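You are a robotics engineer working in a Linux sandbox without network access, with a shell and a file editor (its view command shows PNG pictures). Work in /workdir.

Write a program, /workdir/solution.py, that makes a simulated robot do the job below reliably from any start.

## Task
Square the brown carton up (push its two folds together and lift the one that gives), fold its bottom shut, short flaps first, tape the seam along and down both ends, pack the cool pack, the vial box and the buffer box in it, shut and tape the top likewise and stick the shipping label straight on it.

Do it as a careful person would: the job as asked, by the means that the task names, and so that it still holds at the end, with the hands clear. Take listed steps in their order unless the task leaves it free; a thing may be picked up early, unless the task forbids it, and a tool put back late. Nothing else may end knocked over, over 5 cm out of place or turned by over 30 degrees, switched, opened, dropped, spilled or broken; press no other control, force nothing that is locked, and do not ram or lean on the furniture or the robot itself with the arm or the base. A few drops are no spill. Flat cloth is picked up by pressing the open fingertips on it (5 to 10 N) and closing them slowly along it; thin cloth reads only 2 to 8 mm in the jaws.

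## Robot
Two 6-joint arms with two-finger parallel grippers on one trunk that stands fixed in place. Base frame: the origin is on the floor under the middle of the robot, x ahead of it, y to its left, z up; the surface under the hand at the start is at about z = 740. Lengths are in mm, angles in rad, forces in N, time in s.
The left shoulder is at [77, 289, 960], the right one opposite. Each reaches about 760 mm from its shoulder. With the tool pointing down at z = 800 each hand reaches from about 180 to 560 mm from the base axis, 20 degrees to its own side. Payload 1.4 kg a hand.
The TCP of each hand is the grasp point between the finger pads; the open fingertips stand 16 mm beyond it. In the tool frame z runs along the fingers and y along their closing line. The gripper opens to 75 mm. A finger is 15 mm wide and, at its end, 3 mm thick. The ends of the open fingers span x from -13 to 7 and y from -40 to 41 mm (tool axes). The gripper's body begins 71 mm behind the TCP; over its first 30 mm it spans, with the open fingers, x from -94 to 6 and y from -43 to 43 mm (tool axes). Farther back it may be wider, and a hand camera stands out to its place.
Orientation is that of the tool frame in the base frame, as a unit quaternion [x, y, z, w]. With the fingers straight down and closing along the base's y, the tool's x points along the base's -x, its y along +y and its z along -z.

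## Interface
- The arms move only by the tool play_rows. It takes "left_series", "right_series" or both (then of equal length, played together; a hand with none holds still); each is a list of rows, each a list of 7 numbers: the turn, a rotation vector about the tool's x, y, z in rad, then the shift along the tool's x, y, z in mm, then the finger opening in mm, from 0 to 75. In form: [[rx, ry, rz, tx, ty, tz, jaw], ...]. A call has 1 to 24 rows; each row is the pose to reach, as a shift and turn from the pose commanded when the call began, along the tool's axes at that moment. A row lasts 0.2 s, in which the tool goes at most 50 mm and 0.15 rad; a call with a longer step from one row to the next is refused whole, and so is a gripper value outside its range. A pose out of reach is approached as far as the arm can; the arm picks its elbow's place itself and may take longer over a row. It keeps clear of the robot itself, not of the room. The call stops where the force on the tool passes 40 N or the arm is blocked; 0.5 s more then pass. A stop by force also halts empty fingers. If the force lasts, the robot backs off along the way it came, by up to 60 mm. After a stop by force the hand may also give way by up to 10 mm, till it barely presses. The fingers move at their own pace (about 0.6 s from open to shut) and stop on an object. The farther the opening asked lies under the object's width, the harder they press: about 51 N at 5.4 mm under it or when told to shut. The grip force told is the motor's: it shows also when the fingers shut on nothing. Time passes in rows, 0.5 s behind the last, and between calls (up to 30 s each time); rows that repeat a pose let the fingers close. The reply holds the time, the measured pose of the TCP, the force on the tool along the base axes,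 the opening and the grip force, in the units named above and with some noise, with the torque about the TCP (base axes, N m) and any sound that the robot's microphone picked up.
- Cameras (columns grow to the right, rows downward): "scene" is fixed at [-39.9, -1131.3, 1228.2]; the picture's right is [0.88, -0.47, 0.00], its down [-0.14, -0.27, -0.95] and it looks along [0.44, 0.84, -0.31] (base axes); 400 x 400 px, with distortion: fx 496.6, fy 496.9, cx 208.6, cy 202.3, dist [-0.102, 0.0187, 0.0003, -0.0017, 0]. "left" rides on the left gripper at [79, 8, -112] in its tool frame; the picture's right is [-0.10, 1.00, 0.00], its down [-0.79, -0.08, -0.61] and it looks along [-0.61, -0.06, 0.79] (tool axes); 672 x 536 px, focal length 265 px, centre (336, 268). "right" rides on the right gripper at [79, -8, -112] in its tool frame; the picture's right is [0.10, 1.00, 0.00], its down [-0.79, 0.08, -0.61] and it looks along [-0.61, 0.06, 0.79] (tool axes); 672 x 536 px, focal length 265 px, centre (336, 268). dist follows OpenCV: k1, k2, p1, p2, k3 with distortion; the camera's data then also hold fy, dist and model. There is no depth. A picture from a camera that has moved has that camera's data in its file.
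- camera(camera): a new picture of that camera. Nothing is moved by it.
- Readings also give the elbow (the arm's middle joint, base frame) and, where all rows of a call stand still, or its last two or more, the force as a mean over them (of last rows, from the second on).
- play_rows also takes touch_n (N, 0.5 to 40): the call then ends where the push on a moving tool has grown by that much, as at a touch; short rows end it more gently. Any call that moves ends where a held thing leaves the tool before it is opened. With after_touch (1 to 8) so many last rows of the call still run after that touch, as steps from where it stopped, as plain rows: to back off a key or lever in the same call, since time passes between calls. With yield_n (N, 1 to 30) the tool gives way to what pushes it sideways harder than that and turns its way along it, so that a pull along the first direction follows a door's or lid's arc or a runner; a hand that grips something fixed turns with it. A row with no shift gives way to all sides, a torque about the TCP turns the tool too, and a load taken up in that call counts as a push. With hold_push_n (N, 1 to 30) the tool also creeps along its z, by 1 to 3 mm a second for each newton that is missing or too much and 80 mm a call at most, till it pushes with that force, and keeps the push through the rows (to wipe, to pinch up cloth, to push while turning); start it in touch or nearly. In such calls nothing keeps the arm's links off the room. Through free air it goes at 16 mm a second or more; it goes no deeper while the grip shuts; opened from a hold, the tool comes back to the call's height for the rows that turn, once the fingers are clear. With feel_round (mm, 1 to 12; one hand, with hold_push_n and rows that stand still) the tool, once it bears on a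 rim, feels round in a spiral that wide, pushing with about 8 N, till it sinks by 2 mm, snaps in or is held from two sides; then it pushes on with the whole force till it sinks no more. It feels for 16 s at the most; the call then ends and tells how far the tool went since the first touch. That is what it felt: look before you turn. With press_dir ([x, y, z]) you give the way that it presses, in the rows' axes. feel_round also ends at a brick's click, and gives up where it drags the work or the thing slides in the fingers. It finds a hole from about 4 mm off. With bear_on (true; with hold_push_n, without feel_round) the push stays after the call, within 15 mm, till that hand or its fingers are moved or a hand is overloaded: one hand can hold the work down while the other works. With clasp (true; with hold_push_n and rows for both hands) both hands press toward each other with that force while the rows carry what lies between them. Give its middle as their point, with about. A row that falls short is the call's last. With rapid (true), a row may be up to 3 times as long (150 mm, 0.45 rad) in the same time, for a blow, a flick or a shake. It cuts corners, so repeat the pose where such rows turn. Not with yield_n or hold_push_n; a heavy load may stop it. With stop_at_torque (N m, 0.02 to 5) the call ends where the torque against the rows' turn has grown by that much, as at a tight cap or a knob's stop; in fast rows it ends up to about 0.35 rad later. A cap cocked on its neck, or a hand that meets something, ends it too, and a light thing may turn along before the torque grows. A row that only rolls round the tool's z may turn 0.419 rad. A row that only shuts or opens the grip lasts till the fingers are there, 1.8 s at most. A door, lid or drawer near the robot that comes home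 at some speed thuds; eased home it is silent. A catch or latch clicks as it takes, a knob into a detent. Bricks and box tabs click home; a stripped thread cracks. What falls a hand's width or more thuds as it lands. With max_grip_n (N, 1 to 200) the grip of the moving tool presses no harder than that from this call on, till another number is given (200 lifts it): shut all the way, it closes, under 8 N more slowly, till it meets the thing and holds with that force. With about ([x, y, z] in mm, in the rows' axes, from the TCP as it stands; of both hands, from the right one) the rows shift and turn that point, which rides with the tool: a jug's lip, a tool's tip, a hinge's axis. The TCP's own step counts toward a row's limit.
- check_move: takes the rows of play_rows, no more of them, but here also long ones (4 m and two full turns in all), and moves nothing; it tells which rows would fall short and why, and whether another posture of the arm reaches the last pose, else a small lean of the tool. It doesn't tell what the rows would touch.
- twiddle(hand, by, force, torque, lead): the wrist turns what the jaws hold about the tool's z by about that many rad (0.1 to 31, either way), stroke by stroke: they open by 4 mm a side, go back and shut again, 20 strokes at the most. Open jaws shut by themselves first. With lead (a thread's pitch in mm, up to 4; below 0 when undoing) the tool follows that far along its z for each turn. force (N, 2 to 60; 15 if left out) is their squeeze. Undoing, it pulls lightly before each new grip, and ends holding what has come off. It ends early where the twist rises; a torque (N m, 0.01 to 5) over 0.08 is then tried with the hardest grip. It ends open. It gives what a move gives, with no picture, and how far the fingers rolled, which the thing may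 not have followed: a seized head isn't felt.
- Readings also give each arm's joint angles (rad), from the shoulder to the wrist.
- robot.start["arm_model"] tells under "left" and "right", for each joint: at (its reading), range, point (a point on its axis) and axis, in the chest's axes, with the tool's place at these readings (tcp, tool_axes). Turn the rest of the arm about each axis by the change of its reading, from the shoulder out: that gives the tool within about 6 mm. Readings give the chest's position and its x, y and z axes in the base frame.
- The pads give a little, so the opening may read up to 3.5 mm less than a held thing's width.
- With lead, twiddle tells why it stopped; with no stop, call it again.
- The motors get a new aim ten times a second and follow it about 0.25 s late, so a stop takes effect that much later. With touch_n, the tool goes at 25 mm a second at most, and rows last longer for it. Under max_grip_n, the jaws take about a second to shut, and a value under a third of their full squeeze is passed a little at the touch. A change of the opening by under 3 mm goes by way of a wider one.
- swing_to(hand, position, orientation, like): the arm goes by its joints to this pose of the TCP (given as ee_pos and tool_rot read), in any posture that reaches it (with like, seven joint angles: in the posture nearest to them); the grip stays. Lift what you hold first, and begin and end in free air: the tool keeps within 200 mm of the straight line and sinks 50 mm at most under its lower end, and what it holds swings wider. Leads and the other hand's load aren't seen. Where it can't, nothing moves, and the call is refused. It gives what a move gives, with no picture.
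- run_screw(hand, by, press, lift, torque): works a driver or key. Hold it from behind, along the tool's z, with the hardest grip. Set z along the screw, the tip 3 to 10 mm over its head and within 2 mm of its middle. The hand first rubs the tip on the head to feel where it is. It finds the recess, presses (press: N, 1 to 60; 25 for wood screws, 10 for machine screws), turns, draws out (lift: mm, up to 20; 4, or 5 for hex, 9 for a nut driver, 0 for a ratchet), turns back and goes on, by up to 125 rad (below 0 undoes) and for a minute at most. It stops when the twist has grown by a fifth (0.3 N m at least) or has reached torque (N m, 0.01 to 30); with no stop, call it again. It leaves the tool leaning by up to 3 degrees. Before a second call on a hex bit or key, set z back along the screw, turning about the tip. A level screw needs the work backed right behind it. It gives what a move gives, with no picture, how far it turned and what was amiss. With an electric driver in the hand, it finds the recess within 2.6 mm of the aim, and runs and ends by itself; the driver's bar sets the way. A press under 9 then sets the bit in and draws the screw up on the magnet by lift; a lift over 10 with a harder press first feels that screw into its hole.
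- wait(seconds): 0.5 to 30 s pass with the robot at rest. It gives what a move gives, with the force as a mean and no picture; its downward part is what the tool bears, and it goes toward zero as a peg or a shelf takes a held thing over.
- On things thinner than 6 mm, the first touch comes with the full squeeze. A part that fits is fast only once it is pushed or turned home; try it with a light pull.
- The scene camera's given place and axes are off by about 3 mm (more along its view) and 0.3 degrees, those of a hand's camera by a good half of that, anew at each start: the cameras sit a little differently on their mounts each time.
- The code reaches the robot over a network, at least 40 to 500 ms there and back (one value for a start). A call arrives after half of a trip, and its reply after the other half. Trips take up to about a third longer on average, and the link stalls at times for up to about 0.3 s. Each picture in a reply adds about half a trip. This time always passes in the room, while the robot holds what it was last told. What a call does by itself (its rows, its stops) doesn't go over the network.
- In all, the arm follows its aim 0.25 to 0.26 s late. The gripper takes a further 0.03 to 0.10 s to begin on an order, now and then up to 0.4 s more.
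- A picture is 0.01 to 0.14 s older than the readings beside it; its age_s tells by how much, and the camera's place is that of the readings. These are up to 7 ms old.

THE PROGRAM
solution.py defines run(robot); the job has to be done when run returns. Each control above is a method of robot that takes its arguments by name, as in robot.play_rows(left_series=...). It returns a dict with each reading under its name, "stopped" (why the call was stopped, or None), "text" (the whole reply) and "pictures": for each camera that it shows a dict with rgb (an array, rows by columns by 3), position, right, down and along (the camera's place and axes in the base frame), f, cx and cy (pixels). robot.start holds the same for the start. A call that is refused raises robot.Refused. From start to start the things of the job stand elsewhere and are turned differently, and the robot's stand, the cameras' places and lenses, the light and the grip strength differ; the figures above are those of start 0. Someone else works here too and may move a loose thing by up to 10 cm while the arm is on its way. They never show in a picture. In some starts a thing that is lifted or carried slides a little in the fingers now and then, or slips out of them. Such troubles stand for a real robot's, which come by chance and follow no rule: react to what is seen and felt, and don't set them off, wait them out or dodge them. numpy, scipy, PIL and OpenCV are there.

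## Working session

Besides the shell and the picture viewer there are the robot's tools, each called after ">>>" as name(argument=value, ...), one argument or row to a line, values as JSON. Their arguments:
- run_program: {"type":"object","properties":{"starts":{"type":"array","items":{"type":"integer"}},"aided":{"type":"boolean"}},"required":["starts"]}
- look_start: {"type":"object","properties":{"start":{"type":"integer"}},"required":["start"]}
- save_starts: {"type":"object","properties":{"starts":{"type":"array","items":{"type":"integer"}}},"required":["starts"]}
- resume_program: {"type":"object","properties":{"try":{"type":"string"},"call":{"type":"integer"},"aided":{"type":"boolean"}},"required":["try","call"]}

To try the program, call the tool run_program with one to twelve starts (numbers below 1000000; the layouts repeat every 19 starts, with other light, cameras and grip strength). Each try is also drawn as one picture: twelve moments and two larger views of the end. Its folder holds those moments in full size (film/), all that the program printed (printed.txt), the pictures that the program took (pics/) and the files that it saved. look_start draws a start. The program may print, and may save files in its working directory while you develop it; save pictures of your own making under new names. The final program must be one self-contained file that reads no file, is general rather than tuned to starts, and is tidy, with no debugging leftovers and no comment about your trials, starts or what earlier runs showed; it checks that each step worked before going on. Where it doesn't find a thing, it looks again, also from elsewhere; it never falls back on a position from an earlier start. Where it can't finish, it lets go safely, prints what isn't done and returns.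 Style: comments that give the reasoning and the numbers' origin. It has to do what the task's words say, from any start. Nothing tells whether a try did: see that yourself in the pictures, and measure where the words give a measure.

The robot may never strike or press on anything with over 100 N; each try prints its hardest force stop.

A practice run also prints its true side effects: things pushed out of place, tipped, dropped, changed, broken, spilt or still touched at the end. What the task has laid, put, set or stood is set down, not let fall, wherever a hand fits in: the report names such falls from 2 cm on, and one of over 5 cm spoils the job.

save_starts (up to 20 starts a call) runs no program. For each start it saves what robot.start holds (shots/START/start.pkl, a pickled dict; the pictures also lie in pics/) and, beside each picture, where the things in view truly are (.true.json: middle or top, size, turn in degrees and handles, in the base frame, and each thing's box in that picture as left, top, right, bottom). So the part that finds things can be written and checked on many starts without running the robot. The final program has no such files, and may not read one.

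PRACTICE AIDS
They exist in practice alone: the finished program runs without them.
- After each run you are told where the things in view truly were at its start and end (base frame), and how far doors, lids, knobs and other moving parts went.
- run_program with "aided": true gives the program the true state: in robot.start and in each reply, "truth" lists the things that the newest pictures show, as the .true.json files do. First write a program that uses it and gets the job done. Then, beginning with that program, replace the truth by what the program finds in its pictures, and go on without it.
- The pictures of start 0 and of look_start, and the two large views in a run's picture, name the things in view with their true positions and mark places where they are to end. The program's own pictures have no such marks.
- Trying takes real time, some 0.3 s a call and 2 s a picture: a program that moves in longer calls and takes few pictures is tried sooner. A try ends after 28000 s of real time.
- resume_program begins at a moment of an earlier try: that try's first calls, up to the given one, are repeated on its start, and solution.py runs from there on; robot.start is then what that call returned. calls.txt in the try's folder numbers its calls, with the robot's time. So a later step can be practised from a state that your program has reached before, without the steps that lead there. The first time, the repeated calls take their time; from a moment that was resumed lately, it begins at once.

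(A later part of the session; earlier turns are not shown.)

```bash
cd /workdir && wc -l src/*.py && grep -n "def clasp" -A70 src/i_carton.py
```

```text
   484 src/a_motion.py
   183 src/b_room.py
   167 src/c_sight.py
   303 src/d_shapes.py
   120 src/e_calibration.py
   216 src/f_finding.py
   155 src/g_looking.py
   106 src/h_handling.py
   354 src/i_carton.py
   183 src/j_tape.py
   116 src/k_packing.py
   114 src/l_label.py
   328 src/m_plan.py
   167 src/z_job.py
  2996 total
155:def clasp_pose(arm, box, goal, share, gap=0.0, lift=0.0, swing=-56.0):
156-    """Both open fingertips on an end wall, a share of the way from box to goal. The wrist leans
157-    32 degrees off the wall's normal: at first toward `swing` degrees ahead of the vertical."""
158-    angle = share * np.pi / 2 * (goal.stance != box.stance)
159-    between = box.frame.toward(goal.frame, share)
160-    height = (box.middle.p[2] - TABLE) * np.cos(angle) + (goal.middle.p[2] - TABLE) * np.sin(angle) + lift
161-    wrist = ry(angle + rad(swing)) @ (0, arm.side * np.cos(rad(32)), np.sin(rad(32)))
162-    place = ry(angle) @ CLASP_SHIFT[box.stance] + (0, arm.side * (LONG + BOARD + gap), height)
163-    return pointing(between, place, axes(-wrist, -arm.side * Y), vec(-9, 0, 16))
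164-
165-
166:def clasp_swing(arm, box, goal):
167-    """The joints' least room and the swing that gives the most: a quarter turn takes nearly the
168-    whole range of the wrist's pitch."""
169-    def room(swing):
170-        return min(arm.room(clasp_pose(arm, box, goal, *stage, swing))
171-                   for stage in ((0, 22, 0), (0, 0, 0), (0, 0, 22), (0.5, 0, 22), (1, 0, 22), (1, 22, 0)))
172-    return max((room(swing), swing) for swing in (range(-66, -43, 2) if goal.stance != box.stance else range(-40, 21, 5)))
173-
174-
175:def clasp(body, goal):
176-    """Lifts the carton between both hands and sets it down as the goal: in the same stance, or
177-    turned a quarter with its near side up."""
178-    box = body.things['carton']
179-    swings = {arm: clasp_swing(arm, box, goal)[1] for arm in body.both}
180-
181-    def at(arm, share, gap, lift=0):
182-        return clasp_pose(arm, box, goal, share, gap, lift, swings[arm])
183-
184-    def squeeze(rows):
185-        body.press({arm: (TIP, [(at(arm, share, gap, lift), box.frame.toward(goal.frame, share).R @ (0, -arm.side * force, 0))
186-                                for share, gap, lift, force in rows]) for arm in body.both})
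187-
188-    travel(body, {arm: at(arm, 0, 30, 90) for arm in body.both}, OPEN)
189-    confirm(body, 'carton', *body.both)
190-    body.move({arm: [at(arm, 0, 22), at(arm, 0, 12)] for arm in body.both}, 22)
191-    body.settle(*body.both)
192-    squeeze([(0, gap, 0, force) for gap, force in ((6, 0), (2, 0), (0, 2), (0, 4), (0, 6), (0, 7), (0, 7))])
193-    body.things['carton'] = goal
194-    squeeze([(0, 0, lift, 7) for lift in (8, 16, 22)] + [(share, 0, 22, 7) for share in np.linspace(0.04, 1, 21)])
195-    squeeze([(1, 0, lift, 7) for lift in (15, 9, 4, 0, -3, -3)]
196-            + [(1, gap, 0, force) for gap, force in ((0, 4), (0, 1), (5, 0), (15, 0), (22, 0))])
197-    body.move({arm: [Pose(at(arm, 1, 45, 60).p, at(arm, 0.75, 45).R)] for arm in body.both})
198-
199-
200-def steer_pose(arm, lid, point, normal, off=0.0, up=0.0):
201-    """The shut fingers reaching 24 mm below a wall's upper edge and touching that at a point of
202-    the lid; the right hand takes the opposite point."""
203-    normal = lid.R @ normal * arm.side
204-    point = lid @ (point * arm.side) + normal * off + up * Z
205-    turn = arm.eased(Pose(point, leaning(25 * arm.side)), 0.25).R
206-    ends, roots = np.stack([finger_corners(0, side).reshape(2, 4, 3) for side in (-1, 1)], axis=1).reshape(2, 8, 3) @ turn.T
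207-    level = ends[:, 2].min() + 24
208-    rim = ends + (roots - ends) * ((level - ends[:, 2]) / (roots - ends)[:, 2])[:, None]
209-    place = point - rim.mean(axis=0)
210-    return Pose(place - normal * ((place + np.vstack([ends, rim]) - point) @ normal).min(), turn)
211-
212-
213-def steer(body, place, turn, point, normal):
214-    """Turns the carton and slides it to a place, squeezed with 4.5 N between two fingertips."""
215-    box = body.things['carton']
216-    end = box.moved(Pose(place, rz(box.frame.yaw + turn)))
217-
218-    def squeeze(rows):
219-        lids = [box.lid.toward(end.lid, t) for t, _, _ in rows]
220-        body.press({arm: (TIP, [(steer_pose(arm, lid, point, normal, off), -force * arm.side * unit(lid.R @ (unit(point) + normal)))
221-                                for lid, (_, off, force) in zip(lids, rows)]) for arm in body.both})
222-
223-    travel(body, {arm: steer_pose(arm, box.lid, point, normal, 25, 60) for arm in body.both}, 0)
224-    confirm(body, 'carton', *body.both)
225-    body.move({arm: [steer_pose(arm, box.lid, point, normal, *way) for way in ((18, 30), (15, 0))] for arm in body.both}, 15)
226-    body.settle(*body.both, within=2, tries=2)
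227-    count = int(max(box.frame.gap(end.frame) / vec(8, 0.075))) + 6
228-    body.things['carton'] = end
229-    squeeze([(0, off, force) for off, force in ((8, 0), (3, 0), (0, 1), (0, 3), (0, 4.5))]
230-            + [(t, 0, 4.5) for t in np.r_[np.linspace(0, 1, count), 1, 1]])
231-    squeeze([(1, off, force) for off, force in ((0, 2), (2, 0), (8, 0), (15, 0))])
232-    body.move({arm: [steer_pose(arm, end.lid, point, normal, 25, 60)] for arm in body.both}, 20)
233-
234-
235-LONG_WALLS, END_WALLS = (vec(SHORT + BOARD, 38, 0), X), (vec(-25, LONG + BOARD, 0), Y)
236-
237-
238-# ------------------------------------------------------------------- folding
239-
240-def hinge_frame(box):
241-    return box.middle + SHORT_HINGE * Z
242-
243-
244-def fold_short_flaps(body, peak):
245-    """Bends both short flaps in to a peak angle (degrees), with the fingertips 52 mm from the
```

```bash
cd /workdir && cat src/m_plan.py
```

```text
# ------------------------------------------------------------- making room

# Where the carton's middle is in each stance. Both arms reach all their poses best at these
# places, and still do with them shifted by up to 20 mm.
PLACES = {stance: Pose((x, y, TABLE)) for stance, (x, y) in
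          {'lying': (378, -10), 'stilts': (388, 0), 'lying shut': (398, 10), 'upright': (373, 20)}.items()}


def filled(frame, half_x, half_y, heights=(5,)):
    points = np.vstack([plane(frame + up * Z, (-half_x, -half_y), (half_x + 1, half_y + 1), 18).reshape(-1, 3) for up in heights]
                       + [Block(frame, (-half_x, -half_y, heights[0]), (half_x, half_y, heights[-1])).balls()[:, :3]])
    return np.c_[points, np.zeros(len(points))]


def low(parts):
    """Of sets of balls, those that things on the table may meet."""
    balls = np.vstack(parts)
    return balls[balls[:, 2] - balls[:, 3] < TABLE + 110]


def squaring_zone(body, F):
    """Balls that fill the room which the walls and the hands sweep in squaring up."""
    box = Box(F, 'lying')
    hands = [(stop_pose(F, 1, shift=shift), 0) for shift in ((0, 0, 0), (0, 25, 8), (0, 80, 50))]
    hands += [(poke_pose(F, (3, -285, 1)), 0), (raise_pose(F, 1, 15, 22), 50)]
    hands += [(clasp_pose(arm, box, box, 0, 25), OPEN) for arm in body.both]
    return low([placed(pose, hand_balls(jaw)) for pose, jaw in hands]
               + [filled(F @ Pose((0, -SHORT, 0)), 127, 187), filled(F @ Pose((0, -60, 0)), 127, 175, (40, 75)),
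                  filled(F @ Pose((0, LEFT_FOLD, 0), rx(rad(30))) @ Pose((0, SHORT, 0)), 127, SHORT)])


def work_zone(body):
    """Likewise for the carton, the hands and the gun in tipping, turning and taping."""
    boxes = [Box(frame, stance) for stance, frame in PLACES.items()]
    hands = [clasp_pose(arm, box, goal, share, gap) for arm in body.both for box, goal in zip(boxes, boxes[1:])
             for share, gap in ((0, 25), (0.25, 0), (0.5, 0), (0.75, 0), (1, 25))]
    return low([placed(pose, hand_balls(OPEN)) for pose in hands]
               + [placed(gun_frame(boxes[3].lid, y, z), Gun(Pose()).balls()) for y, z in ((-139, -52), (-165, -20))]
               + [filled(PLACES[stance] @ Pose(R=rz(yaw)), SHORT + BOARD, LONG + BOARD, (5, 70))
                  for stance in ('stilts', 'upright') for yaw in rad(np.arange(0, 180, 20))]
               + [filled(PLACES['lying shut'] - 40 * X, 95, LONG + BOARD, (5, 70))])


class Plan:
    """The places for the work, as near to the best ones as the feeder, the leaflet and the
    table's edge allow, and the room that it takes up."""

    def __init__(self, body, ground):
        self.ground, fixed = ground, [body.things['label'], body.things['leaflet']]

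        def freedom(zone, near_side):
            return min(gap_to(fixed, zone), ground.gap(near_side[None]), 14)

        zone = work_zone(body)
        shift = max((vec(x, y, 0) for x in range(-20, 21, 5) for y in range(-20, 21, 5)), key=lambda shift: freedom(
            zone + np.r_[shift, 0], PLACES['stilts'].p + shift - SHORT * X) - 0.2 * np.linalg.norm(shift))
        self.places = {stance: frame + shift for stance, frame in PLACES.items()}
        best = self.places['lying']
        local = placed(best.inv(), squaring_zone(body, best))

        def merit(F):
            room = min(*map(body.right.room, (poke_pose(F, (3, -280, 1)), raise_pose(F, 1, 15, 22), raise_pose(F, 1, WALL_PEAK))),
                       *map(body.left.room, (stop_pose(F, 1), stop_pose(F, 1, 30, (0, 130, 140)))))
            return freedom(placed(F, local), F @ (-55, 0, 0)) + 100 * min(room, 0.15) - np.dot(F.gap(best), (0.04, 12))

        F = max((Pose(best.p + (x, y, 0), rz(rad(yaw))) for x in range(-75, 16, 15) for y in range(-30, 61, 10)
                 for yaw in range(-15, 11, 5)), key=merit)
        self.places['flat'] = F @ Pose((0, -SHORT, 0))
        self.zone = np.vstack([zone + np.r_[shift, 0], placed(F, local)])
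        self.carton = Box(self.places['upright'], 'upright')
        self.home = self.station = None     # of the gun
        self.parked, self.packed = [], []   # the names of items, for each time that this was done


def drag_way(body, plan):
    """Stops for the flat carton's middle on the way to its place that keep it off the things
    that stay; the least gap to these; and balls that fill the room that it sweeps."""
    start, goal = body.things['carton'].middle, plan.places['flat']
    fixed, rim = others(body, 'carton', *ITEMS), Block(Pose(), (-127, -187, 0), (127, 187, 12)).balls()
    allowed = [min(10, thing.gap(placed(start, rim)) - 1) for thing in fixed]

    def frames(way):
        return [a.toward(b, t) for a, b in zip([start] + way, way) for t in np.linspace(0, 1, int(max(a.gap(b) / vec(15, 0.08))) + 2)]

    def spare(way):
        swept = np.vstack([placed(frame, rim) for frame in frames(way)])
        return min(0, min(thing.gap(swept) - gap for thing, gap in zip(fixed, allowed)))

    ways = [[goal]] + [[Pose(start.toward(goal, share).p + (x, y, 0), start.toward(goal, turn).R), goal]
                       for x, y in sorted(itertools.product((0, -25, 25, -50), (0, 40, 80)), key=np.linalg.norm)
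                       for share, turn in ((1, 0), (0.5, 0), (0, 0), (0.5, 1), (1, 0.5))]
    way = ways[0] if spare(ways[0]) == 0 else max(ways, key=spare)
    return way, spare(way), np.vstack([filled(frame, 127, 187) for frame in frames(way)[::2] + [goal]])


def at_packing(body, plan, name):
    """What will stand about when it is this item's turn to be packed."""
    return others(body, 'carton', *list(BERTHS)[:list(BERTHS).index(name) + 1]) + [plan.carton]


def parking(body, plan, name, keep_out, margin, arm, grip):
    """A frame for an item outside some room, from which it can be packed later; or None."""
    item, things = body.things[name], others(body, name)
    ground, spots = plan.ground, plane(Pose((0, 0, TABLE)), (190, -560), (590, 560), 12).reshape(-1, 3)
    spots = spots[np.hypot(*(spots - arm_base(arm.hand))[:, :2].T) < 530]
    room = np.minimum(2 * ground.room, ground.room_among(keep_out, item.size[2] + 10))
    options = []
    for turn in map(rz, rad((0, 45, 90, 135))):
        balls = placed(Pose(R=turn), item.balls()) + np.c_[spots, np.zeros(len(spots))][:, None]
        # Between two items there has to be room for a finger as well.
        gaps = np.min([ground.gaps(balls, room)] + [thing.gaps(balls.reshape(-1, 4)).reshape(len(spots), -1) - 12 * isinstance(thing, Item)
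                                                    for thing in things], axis=(0, 2))
        for spot, gap in zip(spots[gaps > margin], gaps[gaps > margin]):
            for frame in (Pose(spot, turn), Pose(spot, turn @ rz(np.pi))):
                reach = arm.room(frame @ grip + 10 * Z)
                if reach > 0.15:
                    options.append((min(gap, 22) + 30 * min(reach, 0.4) - 0.01 * np.linalg.norm(spot - item.frame.p), frame))
    for _, frame in sorted(options, key=lambda option: -option[0]):
        if (hand_gap(things, frame @ grip, item_jaw(item)) > 6 and item.moved(frame).gap(keep_out) > margin
                and item_grips(body, item.moved(frame), at_packing(body, plan, name))):
            return frame
    return None


def park(body, plan, name, keep_out, margin):
    """Takes an item out of some room by a margin (mm). Returns whether it did anything."""
    item = body.things[name]
    for arm, grip in item_grips(body, item, others(body, name), (0, 15, -15, 30, -30))[:4]:
        frame = parking(body, plan, name, keep_out, margin, arm, grip)
        if frame:
            if pick(body, name, arm, grip, item_jaw(item), ITEM_FORCE):
                put(body, arm, frame, item_jaw(item))
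                plan.parked.append(name)
            return True
    return False


def shift_carton(body, thing):
    """Slides the standing carton away from a thing that has fallen too near to it for any grip.
    Returns whether it did."""
    box = body.things['carton']
    if not isinstance(box, Box) or box.stance.startswith('lying') or box.gap(placed(thing.frame, thing.balls())) > 70:
        return False
    goal = box.moved(box.frame + 55 * np.sign(box.frame.p[1] - thing.frame.p[1]) * Y)
    if (abs(goal.frame.p[1]) > 135 or gap_to(others(body, 'carton', thing.name), placed(goal.frame, goal.balls())) < 0
            or min(hand_gap([thing], steer_pose(arm, box.lid, *END_WALLS, 15), 0) for arm in body.both) < 0):
        return False
    steer(body, goal.frame.p, 0, *END_WALLS)
    measure(body, goal)
    return True


def pack(body, plan, name, astray):
    """Brings an item into the carton. One that is astray may have fallen into it already."""
    arm, place = body.left, plan.carton.frame.p
    for _ in range(7):
        if astray:
            if seen_inside(body, name, arm):
                body.things.pop(name, None)
                return
            body.things[name] = search(body, name, body.things[name].frame.p if name in body.things else place, body.both)
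        item, astray = body.things[name], False
        grips = item_grips(body, item, others(body, name))
        if grips:
            (arm, grip), place = grips[0], item.frame.p
            rest(body, body.arms[OTHER[arm.hand]])
            astray = pick(body, name, arm, grip, item_jaw(item), ITEM_FORCE)
            if astray:
                lay_in(body, arm)
        elif not (haul(body, plan.ground, name) or park(body, plan, name, filled(plan.carton.frame, SHORT, LONG), 6)
                  or shift_carton(body, item)):
            break
    raise Failed(f'the {name} cannot be taken')


def gun_station(body, plan, gun):
    """A free place for the gun from which the right hand takes it for taping."""
    right = body.right
    things, rim = others(body, Gun.name), gun.balls()
    keep_out = np.vstack([plan.zone] + [placed(pose, hand_balls(26)) for pose in peel_way(body)[0][:4]])

    def merit(frame):
        balls, poses = placed(frame, rim), [frame @ grip for grip in (CARRY, GRIP)]
        room = min(right.room(pose + up * Z) for pose in poses for up in (0, 70))
        if room < 0.1:
            return -1000
        gap = min(gap_to(things, balls), gun.moved(frame).gap(keep_out), plan.ground.gap(balls) + 10,
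                  *(hand_gap(things, pose, GUN_JAW) for pose in poses))
        return min(gap, 25) + 60 * min(room, 0.3) - 0.02 * np.linalg.norm(frame @ Gun.HUB - (420, -410, TABLE)) - 5 * abs(frame.yaw - rad(70))

    frame = max((Pose(vec(x, y, TABLE) - rz(yaw) @ Gun.HUB * (1, 1, 0), rz(yaw)) for x in range(300, 481, 20)
                 for y in range(-560, -359, 25) for yaw in rad((55, 70, 85, 100))), key=merit)
    if merit(frame) < 0:
        raise Failed('there is no room for the tape gun')
    return frame


def free_for_gun(body, pose, room=0.08, jaw=GUN_JAW):
    """Whether the right hand gets to this pose at the gun without touching anything else."""
    right = body.right
    return (min(right.room(pose), right.room(pose + 25 * Z)) > room
            and gap_to([TABLE_TOP, *others(body, Gun.name)], arm_balls(right, right.joints(pose), jaw)[4:]) > 1)


def fallen_grips(gun):
    """Grips in the gun's own frame, each with the width between the jaws, the surest first: on the
    handle, there also leaning sideways, and across the roll of a gun that stands on edge."""
    roll, handle, _, strand, roller = (Block(Pose(), *bound) for bound in Gun(Pose()).bounds())
    turns = [gun.level.R.T @ ry(rad(lean)) @ axes(-Z, side * X) for side in (1, -1) for lean in (0, -12, -25, 12, 25, -38, 38, 50)]
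    # The nearer the grip is to the roll, the less the gun's weight twists it; but the side plate begins at -45 mm.
    straight, swayed = ([(Pose((x, -18, 29), rx(rad(sway)) @ turn), gun.width + 0.25 * abs(sway), [roll]) for x in (-64, -84, -102)
                         for sway in sways for turn in turns if abs(turn[0, 2]) < np.sin(rad(35))] for sways in ((0,), (-20, 20)))
    across = [(Pose(Gun.HUB * (1, 1, 0.5) - 40 * turn[:, 2], turn), 52.0, [handle, strand, roller])
              for turn in turns if abs(turn[2, 1]) > 0.9]
    return [(grip, width) for grip, width, parts in straight + across + swayed if hand_gap(parts, grip, fallen_jaw(width)) > 5]


def fallen_jaw(width):
    return GUN_JAW if width < 40 else OPEN


def rolled(gun):
    """The gun's own frame over the table after a quarter turn toward its side, and the grips that
    allow that. The table keeps the hand 22 degrees short of it; the gun sinks the rest."""
    turns = {'side': np.eye(3), 'roller': rx(rad(22)), 'hub': gun.TURNS['roll'] @ rx(-rad(22))}
    lie = gun.touching(turns.get(gun.rests_on, rx(-rad(22))))
    return lie, [(grip, width) for grip, width in fallen_grips(gun) if hand_gap([TABLE_TOP], lie @ grip + TABLE * Z, fallen_jaw(width)) > 1]


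def roll_gun(body, plan, gun):
    """Takes a fallen gun and sets it down at a free place, rolled toward its side. Where no grip for
    that is in reach, it only puts the gun where one is. Returns whether there was a way."""
    things, (lie, rolling) = others(body, Gun.name), rolled(gun)
    footprint = np.vstack([placed(frame, Gun(Pose()).balls()) for frame in (Pose(), lie)])
    on_roll = FallenGun(Pose(), 'roll')
    afterwards = [on_roll.level @ grip for grip, _ in fallen_grips(on_roll)] if gun.rests_on == 'hub' else (CARRY, GRIP)

    def merit(place):
        balls = placed(place, footprint)
        return min(gap_to(things, balls), plan.ground.gap(balls) + 5, 30) - 0.03 * np.linalg.norm(place.p - (400, -430, TABLE))

    places = sorted((Pose((x, y, TABLE), rz(rad(yaw))) for x in range(240, 561, 40) for y in range(-580, -259, 40)
                     for yaw in range(0, 360, 20)), key=merit, reverse=True)
    places = list(itertools.takewhile(lambda place: merit(place) > 3, places))
    for lie, now, then in ((lie, rolling, afterwards), (gun.level, fallen_grips(gun), [gun.level @ grip for grip, _ in rolling[:3]])):
        now = [(grip, width) for grip, width in now if free_for_gun(body, gun.frame @ gun.lie @ grip, jaw=fallen_jaw(width))]
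        for place, (grip, width) in itertools.product(places, now[:8]):
            jaw = fallen_jaw(width)
            if free_for_gun(body, place @ lie @ grip, jaw=jaw) and any(free_for_gun(body, place @ later, 0.25) for later in then):
                body.things[Gun.name], gun.width = gun, width
                if pick(body, Gun.name, body.right, gun.lie @ grip, jaw):
                    put(body, body.right, place @ lie @ gun.lie.inv(), jaw)
                    body.things[Gun.name] = FallenGun(place, gun.rests_on)
                return True
    return False


def recover_gun(body, plan):
    """Looks for the gun from afar, in case it has slipped, and gets it to lie on its side, ready to be taken."""
    for _ in range(7):
        for _ in range(2):      # the second time with the cameras aimed right at it
            gun = body.things[Gun.name] = search(body, Gun.name, body.things[Gun.name].frame.p, [body.right])
        if isinstance(gun, Gun):
            if plan.home is None or any(free_for_gun(body, gun.frame @ grip, 0.02) for grip in (CARRY, GRIP)):
                return
            gun = FallenGun(gun.frame, 'side')
        if not (roll_gun(body, plan, gun) or shift_carton(body, gun)):
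            break
    raise Failed('the tape gun has fallen where it cannot be picked up')


def station_gun(body, plan):
    """Carries the gun to its station unless it lies there. Its home is where it is first taken from."""
    if plan.station is None or max(body.things[Gun.name].frame.gap(plan.station) / vec(25, 0.2)) > 1:
        try:
            take_gun(body, CARRY, GRIP)
        finally:
            plan.home = plan.home or body.right.thing and body.right.thing.frame
        station = gun_station(body, plan, body.right.thing)
        put(body, body.right, station, GUN_JAW)
        plan.station = station


def review(body):
    """Looks the table over and measures the loose things anew."""
    views = [view for y in (260, -40, -380) for view in look_round(body, vec(420, y, TABLE), 330, body.both)]
    for name in ('carton', Gun.name, 'label', *ITEMS):
        refind(body, name, nearest(views, body.things[name].frame.p, 4), body.both)


def packable(body, plan, name):
    item, things = body.things[name], at_packing(body, plan, name)
    return bool(item_grips(body, item, things)) or haul_way(body, plan.ground, item, things) is not None


def clear_one(body, plan, keep_out, for_packing):
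    """Moves one item that lies in some room or, with for_packing, could not be packed from where
    it lies. Returns whether it did. An item with nowhere to go stays, and may get nudged."""
    names = [name for name in ITEMS if plan.parked.count(name) < 3 and (
        body.things[name].gap(keep_out) < 4 - 7 * (name in plan.parked) or for_packing and not packable(body, plan, name))]
    both = np.vstack([keep_out, plan.zone])
    return (any(park(body, plan, name, both, 6) for name in names)
            or any(haul(body, plan.ground, name) for name in names if not item_grips(body, body.things[name], others(body, name)))
            or any(park(body, plan, name, room, 1) for room in (both, keep_out) for name in names))


def make_room(body, plan):
    """Slides the flat carton to its place and puts everything else out of the work's way."""
    reviewed = False
    for _ in range(30):
        flat = body.things['carton']
        if max(flat.middle.gap(plan.places['flat']) / vec(13, rad(6))) > 1:
            way, spare, swept = drag_way(body, plan)
            if spare < -6 and plan.station is None:
                station_gun(body, plan)
            elif not clear_one(body, plan, swept, False):
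                drag(body, way[0])
                refind(body, 'carton', look_round(body, body.things['carton'].middle.p, 330, body.both), body.both)
        elif plan.station is None:
            station_gun(body, plan)
        elif not clear_one(body, plan, plan.zone, True):
            if reviewed:
                return
            review(body)
            reviewed = True
    raise Failed('the table cannot be cleared')
```

```bash
cd /workdir && cat src/k_packing.py && cat src/h_handling.py && cat tmp/t33.py && cat dev/sub.py
```

```text
# ------------------------------------------------------------------- packing

# For each item, in the order of packing: its place across and along the carton and the height of
# its underside; the degrees by which the wrist leans toward the robot and outward, so that the
# hand's roots pass the flaps; and the fingertips' height over the item's underside. The cool
# pack and the vial box go side by side, and the buffer box on the vial box.
BERTHS = {'cool pack': (41, -2, 7, 21, 0, 11), 'vial box': (-29, -7, 8, -12, 4, 26), 'buffer box': (-26, -2, 47, -10, 0, 16)}
ITEM_FORCE = 25     # N: ample for these weights, and it does not crush a card box
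HAUL_JAW = 22.0


def item_jaw(item):
    return min(OPEN, item.width + 20)


def hand_gap(things, pose, jaw):
    return gap_to(things, placed(pose, hand_balls(jaw)))


def item_grips(body, item, things, leans=(0,)):
    """The grips across an item that are in reach and free of these things, the best first. Only
    an upright one fits into the carton; one that leans along the item (degrees) reaches more."""
    options = []
    for arm, turn, lean in itertools.product(body.both, (0, np.pi), leans):
        grip = Pose((0, 0, BERTHS[item.name][5] + TIP[2]), rz(turn) @ ry(rad(lean)) @ axes(-Z, X))
        pose = item.frame @ grip
        room = min(arm.room(pose), arm.room(pose + 15 * Z))
        if room > 0.06 and min(hand_gap(things, pose + up * Z, item_jaw(item)) for up in (0, 25, 60)) > 4:
            if gap_to([TABLE_TOP, *things], arm_balls(arm, arm.joints(pose), item_jaw(item))[4:]) > 4:
                options.append((room - 0.015 * abs(lean), arm, grip))
    return [option[1:] for option in sorted(options, key=lambda option: -option[0])]


def others(body, *names):
    return [thing for name, thing in body.things.items() if name not in names]


def haul_poses(body, item, shift):
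    """The nearer hand's poses that slide an item by a shift, with both tips on its top."""
    arm = min(body.both, key=lambda arm: np.linalg.norm(item.frame.p + shift / 2 - arm_base(arm.hand)))
    places = [item.frame.p + item.size[2] * Z + t * shift for t in np.linspace(0, 1, int(np.linalg.norm(shift) / 8) + 3)]
    farthest = max(places, key=lambda place: np.linalg.norm(place - arm_base(arm.hand)))
    facing = rz(np.arctan2(*(farthest - arm_base(arm.hand))[1::-1])) @ leaning(0, 10)
    turn = arm.eased(Pose(farthest + 30 * Z, facing), 0.2).R
    return arm, [pointing(Pose(), place, turn, vec(-3 + 9 * min(1, 4 * abs(turn[2, 0])), 0, 16)) for place in places]


def haul_way(body, ground, item, things):
    """The shortest free shift that brings an item to where a hand can grip it, or None."""
    rim = item.balls()
    allowed = min(4, gap_to(things, placed(item.frame, rim)) - 2)
    for far, turn in itertools.product(range(30, 200, 15), rad(np.arange(0, 360, 15))):
        way = rz(turn) @ X
        frames = [item.frame + step * way for step in range(0, far + 1, 15)]
        if (ground.gap(placed(frames[-1], rim)) > 5 and gap_to(things, np.vstack([placed(frame, rim) for frame in frames])) > allowed
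                and all(item_grips(body, item.moved(frame), things) for frame in frames[-2:])):
            arm, poses = haul_poses(body, item, far * way)
            if all(arm.room(pose) > 0.05 and hand_gap(things, pose, HAUL_JAW) > 4 for pose in (poses[0], poses[-1])):
                return far * way
    return None


def haul(body, ground, name):
    """Slides an item that no hand can grip to where one can. Returns whether there was a way."""
    item = body.things[name]
    shift = haul_way(body, ground, item, others(body, name))
    if shift is None:
        return False
    arm, poses = haul_poses(body, item, shift)
    slide(body, name, {arm: poses}, 4, 2, HAUL_JAW)
    body.things[name] = item.moved(item.frame + shift)
    refind(body, name, look_round(body, item.frame.p + shift, 280, [arm]), body.both)
    return True


def lay_in(body, arm):
    """Lowers the held item into the carton, leaning the wrist as it goes down, and lets go."""
    box, item = body.things['carton'], arm.thing
    x, y, floor, tilt, lean, _ = BERTHS[item.name]
    # The camera is to stand out to the arm's own side, over the short flap.
    spin = rz(arm.side * np.pi / 2 * np.sign(arm.grasp.R[0, 0]))

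    def at(share, height):
        turn = ry(-rad(tilt * share)) @ rx(-arm.side * rad(lean * share))
        edge = item.width / 2 * abs(turn[2, 0])
        return arm.eased(arm.carrying(box.frame @ Pose((x * share, y * arm.side, height + edge), turn @ spin)), 0.12)

    travel(body, {arm: at(0, 205)})
    check_hold(arm)
    confirm(body, 'carton', arm)
    body.move({arm: [at(0, 170), at(0, 145), at(0.3, 125)]}, 20)
    body.settle(arm)
    body.move({arm: [at(0.8, floor + 55), at(1, floor + 35), at(1, floor + 8), at(1, floor)]}, 8)
    if (arm.pose.p - arm.meant.p)[2] > 11:      # it has caught on its neighbour's edge: slide it off that
        body.move({arm: [at(1, floor + 12), at(1, floor + 12) + box.frame.R @ (10 * np.sign(x), 0, 0), at(1.1, floor), at(1, floor)]}, 4)
    out = [at(1, floor + 30), at(0.7, floor + 55), at(0.2, 125)], [at(0, 150), at(0, 200)]
    check_hold(arm)
    arm.hold()
    body.fingers(arm, min(OPEN, arm.width + 7), 4, max_grip_n=200)
    body.move({arm: [arm.meant + 6 * Z]})
    if arm.width > arm.jaw + 1.5:       # it has turned and wedged itself between the fingers
        body.fingers(arm, OPEN, 4)
    body.move({arm: out[0]}, 12)
    body.move({arm: out[1]}, 25)


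def seen_inside(body, name, arm):
    """Looks into the carton for an item's colour, and once more from elsewhere, since a glare can
    wash that out. The least areas (mm²) allow for the white print on the other items."""
    colour, least_area = {'cool pack': ('blue', 1000), 'vial box': ('white', 3500), 'buffer box': ('yellow', 200)}[name]
    box = body.things['carton']
    top = plane(box.frame + (BERTHS[name][2] + ITEMS[name][0][2]) * Z, (-SHORT, -LONG), (SHORT, LONG))
    return any(4 * (vote(look(body, {arm: (box.middle.p, box.frame @ (x, y * arm.side, 370))}), colour, top) > 0.5).sum() > least_area
               for x, y in ((-15, 30), (25, 110)))


# ------------------------------------------------------ picking and putting

def free_arms(body, arm):
    """This arm, and the other one unless that holds or presses on something."""
    other = body.arms[OTHER[arm.hand]]
    return [arm] + [other] * (not other.busy)


def pick(body, name, arm, grip, jaw=OPEN, force=200):
    """Lifts a thing by a grip (the tool's pose in its frame), after a last look from above it.
    Returns False, with the hand clear, if the thing is no longer where the grip was planned."""
    planned = body.things[name]
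    travel(body, {arm: arm.eased(planned.frame @ grip + 100 * Z)}, jaw)
    thing = refind(body, name, [snap_view(body, arm)], free_arms(body, arm))
    if max(thing.frame.gap(planned.frame) / vec(15, 0.2)) > 1 or thing.width != planned.width:
        return False
    pose = thing.frame @ grip
    body.move({arm: [arm.eased(pose + 50 * Z, 0.03)]}, jaws={arm: jaw})
    body.settle(arm)
    there = stays(body, name, arm)
    if there:
        body.move({arm: [pose]}, 12)
        there = arm.pose.p[2] < pose.p[2] + 14
    if there:
        body.settle(arm, tries=2)
        body.fingers(arm, 0, 5, max_grip_n=force)
    if not there or abs(arm.width - thing.width) > 6:
        body.fingers(arm, jaw, max_grip_n=200)
        body.move({arm: [arm.eased(pose + 100 * Z)]})
        return False
    # The fingers have centred the thing between them.
    grasp = arm.pose.inv() @ thing.frame
    arm.hold(body.things.pop(name), grasp + Y * (grip.inv().p[1] - grasp.p[1]))
    body.move({arm: [pose + 3 * Z, arm.eased(pose + 24 * Z, 0.03)]}, 7)
    body.move({arm: [arm.eased(pose + 70 * Z)]}, 20)
    check_hold(arm)
    return True


def check_hold(arm):
    if arm.width < arm.thing.width - 8:
        raise Failed(f'the {arm.thing.name} has slipped out')


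def put(body, arm, frame, jaw=OPEN):
    """Sets the held thing down at a frame on the table and draws the hand back and up."""
    pose = arm.carrying(frame)
    travel(body, {arm: arm.eased(pose + 70 * Z)})
    body.move({arm: [arm.eased(pose + 25 * Z, 0.03)]}, 20)
    body.settle(arm, within=2, tries=2)
    body.move({arm: [pose - Z]}, 6)
    check_hold(arm)
    body.things[arm.thing.name] = arm.thing.moved(frame)
    arm.hold()
    body.fingers(arm, 0, 2)     # the table takes the weight over before the fingers open
    body.fingers(arm, jaw, 4, max_grip_n=200)
    out = pose - 50 * pose.R[:, 2]
    body.move({arm: [arm.eased(out, 0.03), arm.eased(out + 50 * Z)]})


def slide_rows(poses, way, press, pull):
    """Rows that bring fingertips down on something, draw it along and come up again."""
    first, last, down = poses[0], poses[-1], -press * Z
    return ([(first + up * Z, share * down) for up, share in ((6, 0), (1, 0.2), (0, 0.6), (0, 1), (0, 1))]
            + [(pose, down + pull * way) for pose in poses[1:] + [last] * 2]
            + [(last + up * Z, share * down) for up, share in ((0, 1), (0, 0.4), (12, 0), (30, 0))])


def slide(body, name, ways, press, pull, jaw):
    """Draws a thing along under the fingertips ({arm: poses}). They hold on card about twice as
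    well as that does on the table."""
    travel(body, {arm: arm.eased(poses[0] + 60 * Z) for arm, poses in ways.items()}, jaw)
    confirm(body, name, *ways)
    body.move({arm: [poses[0] + 14 * Z] for arm, poses in ways.items()}, 15)
    body.settle(*ways)
    body.press({arm: (TIP, slide_rows(poses, unit(poses[-1].p - poses[0].p), press, pull)) for arm, poses in ways.items()})
    body.move({arm: [arm.eased(poses[-1] + 70 * Z)] for arm, poses in ways.items()})


def back_off(body, arm):
    """Lets up any pressure and draws a hand back along its fingers and up, as far as it gets."""
    for way in (-25 * arm.meant.R[:, 2] + 10 * Z, 50 * Z, 50 * Z):
        try:
            body.move({arm: [arm.eased(arm.meant + way)]}, 15)
        except Failed:
            pass


def let_go(body):
    """After a failure: gets both hands clear and empty. A thing still held goes back where it
    was taken from, and one that has slipped out is looked for."""
    for arm in body.both:
        if clearance(body, arm, arm.goal) < 25 or arm.push.any():
            back_off(body, arm)
    for arm in body.both:
        thing = arm.thing
        if thing and arm.width > thing.width - 8:
            put(body, arm, thing.frame)
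        elif thing:
            under = arm.pose @ arm.grasp
            arm.hold()
            body.things[thing.name] = thing.moved(Pose((*under.p[:2], TABLE), rz(under.yaw)))
            body.fingers(arm, OPEN, max_grip_n=200)
    rest(body, *body.both)
exec(open('/workdir/dev/rv.py').read())
import time
def pick(body,name,arm,grip,jaw=OPEN,force=200):
    t=body.things[name]; P=t.frame@grip; print('  pick',P.p.round(),'z axis',P.R[:,2].round(2),'room %.2f'%arm.room(P), 'grip in gun',(t.lie.inv()@grip).p.round()); return True
def put(body,arm,frame,jaw=OPEN): print('  put',frame.p.round(),deg(frame.yaw).round())
def steer(body,place,turn,*a): print('  steer',place.round())
def measure(*a): pass
for a in sys.argv[1:]:
    d,n=a.split(':'); vs=list(rviews(d,int(n)-3,int(n)).values()); g=find_gun(vs,True)
    b,s=rstate(d,int(n)); plan=Plan.__new__(Plan); vars(plan).update(s['plan']); plan.ground=Ground.__new__(Ground); plan.ground.grid=whole_table()
    room,plan.zone=pickle.load(open(f'/workdir/runs/{d}/plan.pkl','rb')); plan.ground.room=room.astype(np.float32)
    print(a,g and (getattr(g,'rests_on','Gun'),g.frame.p.round(),deg(g.frame.yaw).round()))
    if g is None: continue
    b.things[Gun.name]=g
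    if isinstance(g,Gun):
        print('  free',[free_for_gun(b,g.frame@grip,0.02) for grip in (CARRY,GRIP)]); g=FallenGun(g.frame,'side')
    t=time.time(); print('  roll',roll_gun(b,plan,g),'%.1fs'%(time.time()-t)); b.things[Gun.name]=g; print('  shift',shift_carton(b,g))
def sub(f,a,b):
    f='/workdir/'+f; s=open(f).read(); assert s.count(a)==1,(f,a,s.count(a)); open(f,'w').write(s.replace(a,b))
```

```bash
cd /workdir && grep -n "class Gun" -A135 src/d_shapes.py
```

```text
171:class Gun(Shape):
172-    """The red hub and handle of the tape gun as it lies on its side, with x from handle to roller."""
173-    colour = 'red'
174-    name, width = 'tape gun', 22.0
175-    HUB, ROLLER = vec(37, 8, 54), vec(143, -52, 29)
176-    weight, balance = 6.0, vec(15, -5, 25)      # N, from the arm's sag under it; and where that acts
177-
178-    def parts(self):
179-        return [drum(self.HUB, 37, 53, 54), corners((-152, -27, 13), (-24, -9, 45))]
180-
181-    def bounds(self):
182-        return [((37, 8, 0), (37, 8, 58), 55), ((-152, -28, 0), (-24, -7, 45)), ((-45, -25, 0), (0, 25, 5)),
183-                ((80, -45, 0), (115, 0, 54)), ((115, -64, 0), (155, -28, 54))]
184-
185-
186-class FallenGun(Shape):
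187-    """The roll, handle and roller of a gun that has slipped. Two more parameters are its pitch
188-    and roll, in case it leans on something."""
189-    colour, name, weight, enough = 'red or tape', Gun.name, Gun.weight, 0.33     # its side plate may hide half of it
190-    PARTS = [drum(Gun.HUB, 55, 4, 54), corners((-152, -27, 13), (-24, -9, 45)), drum(Gun.ROLLER, 11.5, 4, 54)]
191-    # It rests on its side, on its roll or roller together with the handle's end, on both of those, or on its hub.
192-    TURNS = {'side': np.eye(3), 'roll': ry(-rad(21.4)) @ rx(-np.pi / 2), 'roller': ry(-rad(6.9)) @ rx(np.pi / 2),
193-             'both': ry(rad(50.4)) @ rx(-np.pi / 2), 'hub': rx(np.pi)}
194-
195-    def __init__(self, frame, rests_on):
196-        super().__init__(frame, 0.0, 0.0)
197-        self.spread[4:] = 0.003
198-        self.rests_on, self.level = rests_on, self.touching(self.TURNS[rests_on])
199-        self.width, self.balance = Gun.width if rests_on in ('side', 'hub') else 32.0, self.level @ Gun.balance
200-
201-    @property
202-    def lie(self):
203-        """The gun's own frame, told in this shape's."""
204-        return Pose(self.level.p, ry(self.x[4]) @ rx(self.x[5]) @ self.level.R)
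205-
206-    @classmethod
207-    def touching(cls, turn):
208-        """The gun's own frame, so turned, when its lowest point is at height zero."""
209-        points = np.vstack(cls.PARTS + [drum(Gun.HUB, 15, 0, 58)])
210-        return Pose(-Z * (points @ turn[2]).min(), turn)
211-
212-    def parts(self):
213-        return [self.lie @ part for part in self.PARTS]
214-
215-    def bounds(self):
216-        return [(part.min(axis=0) - (0, 4, 0), part.max(axis=0) + (0, 4, 0)) for part in self.parts()]
217-
218-
219-class Label(Shape):
220-    """The label on its feeder; x runs along it from the end that stands free."""
221-    colour = 'paper'
222-    HEIGHT = 75.0
223-
224-    def parts(self):
225-        return [corners((-57, -38, self.HEIGHT - 0.1), (57, 38, self.HEIGHT))]
226-
227-    def bounds(self):
228-        return [((-34, -60, 0), (86, 60, self.HEIGHT)), ((-57, -38, self.HEIGHT - 3), (0, 38, self.HEIGHT))]
229-
230-
231-def outline(view, solids):
232-    """Points on the solids' common outline, each as a blend of two corners, with its outward normal."""
233-    cover, found, first = np.zeros((HIGH, WIDE), np.uint8), [], 0
234-    for solid in solids:
235-        pixels, near = np.clip(view.project(solid), -9000, 9000), view.depth(solid) < 20
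236-        hull = cv2.convexHull(pixels.astype(np.float32), returnPoints=False).ravel()
237-        cv2.fillConvexPoly(cover, np.round(pixels[hull] * 8).astype(np.int32), 1, shift=3)
238-        for a, b in zip(hull, np.roll(hull, -1)):
239-            count = min(int(np.linalg.norm(pixels[b] - pixels[a]) / 5 + 0.5), 60)
240-            if count and not (near[a] or near[b]):
241-                normal = unit(pixels[b] - pixels[a])[::-1] * (1, -1)
242-                found += [(first + a, first + b, (k + 0.5) / count, *normal) for k in range(count)]
243-        first += len(solid)
244-    found = np.reshape(found, (-1, 5))
245-    blend = np.zeros((len(found), first))
246-    blend[np.arange(len(found)), found[:, 0].astype(int)] = 1 - found[:, 2]
247-    blend[np.arange(len(found)), found[:, 1].astype(int)] = found[:, 2]
248-    pixels, normals = view.project(blend @ np.vstack(solids)), found[:, 3:]
249-    keep = ((pixels > 4) & (pixels < (WIDE - 5, HIGH - 5))).all(axis=1)
250-    for out, blocked in ((2.5, cover > 0), (0, view.hidden)):
251-        column, row = np.round(pixels[keep] + out * normals[keep]).astype(int).T
252-        keep[keep] = ~blocked[row, column]
253-    return blend[keep], pixels[keep], normals[keep]
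254-
255-
256-def outline_misses(view, shape, slopes, reach):
257-    """How far (pixels) the shape's outline lies beyond the colour's edge, where one is within
258-    reach; the derivatives of that by the parameters and by the view's turn and shift; and the
259-    number of outline points in sight."""
260-    solids = shape.solids()
261-    blend, pixels, normals = outline(view, solids)
262-    if not len(pixels):
263-        return np.zeros(0), np.zeros((0, len(shape.x))), np.zeros((0, 6)), 0
264-    steps = np.arange(-int(2 * reach) - 5, int(2 * reach) + 6) / 2
265-    lines = (pixels[:, None] + normals[:, None] * steps[:, None]).astype(np.float32)
266-    sure, contrast, hidden = (cv2.remap(image, lines, None, cv2.INTER_LINEAR, borderMode=cv2.BORDER_REPLICATE).astype(float)
267-                              for image in (*view.tone(shape.colour), view.hidden.view(np.uint8)))
268-    fall = np.maximum(contrast[:, 3:-7] - contrast[:, 7:-3], 0)
269-    real = (sure[:, :-10] - sure[:, 10:] > 115) & (hidden[:, :-10] + hidden[:, 10:] == 0)
270-    fall = fall * real
271-    best = (fall * np.exp(-(steps[5:-5] / reach) ** 2)).argmax(axis=1)
272-    around = fall * (np.abs(np.arange(fall.shape[1]) - best[:, None]) <= 3)
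273-    around = np.maximum(around - 0.5 * around.max(axis=1, keepdims=True), 0)
274-    found = around.sum(axis=1) > 0
275-    miss = -(around[found] @ steps[5:-5]) / around[found].sum(axis=1)
276-
277-    points, normals = blend[found] @ np.vstack(solids), normals[found]
278-    local = (points - view.pose.p) @ view.pose.R
279-    by_point = np.c_[normals, -(normals * local[:, :2]).sum(axis=1) / local[:, 2]] @ view.pose.R.T * view.f / local[:, 2:]
280-    by_shape = (by_point * (blend[found] @ slopes)).sum(axis=2).T
281-    by_view = np.c_[np.cross(by_point, points - view.pose.p) / 1000, -by_point]
282-    return miss, by_shape, by_view, len(pixels)
283-
284-
285-def fit(shape, views, reaches=(24, 16, 10, 6, 4, 3, 3)):
286-    """Moves the shape onto its outline in the views, and notes how much of that it finds. Each
287-    view may be off by a little of its own: 2 mrad and 0.7 mm."""
288-    first, count = shape.x.copy(), len(shape.x)
289-    for reach in reaches:
290-        normal, gradient = np.diag(shape.spread ** -2.0), (shape.x - first) / shape.spread ** 2
291-        good, total, by_corner = 0, 0, shape.slopes()
292-        for view in views:
293-            miss, by_shape, by_view, seen = outline_misses(view, shape, by_corner, reach)
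294-            weight = 0.5 / (1 + (2.5 * miss / reach) ** 2) / max(1, reach / 4)
295-            slopes = np.c_[by_shape, by_view]
296-            both, pull = slopes.T @ (slopes * weight[:, None]), slopes.T @ (weight * miss)
297-            share = np.linalg.solve(both[count:, count:] + np.diag([1 / 4] * 3 + [2] * 3), both[count:, :count]).T
298-            normal += both[:count, :count] - share @ both[count:, :count]
299-            gradient += pull[:count] - share @ pull[count:]
300-            good, total = good + (np.abs(miss) < 2.5).sum(), total + seen
301-        shape.x -= np.linalg.solve(normal, gradient)
302-    shape.support = good / max(total, 25)
303-    return shape
```

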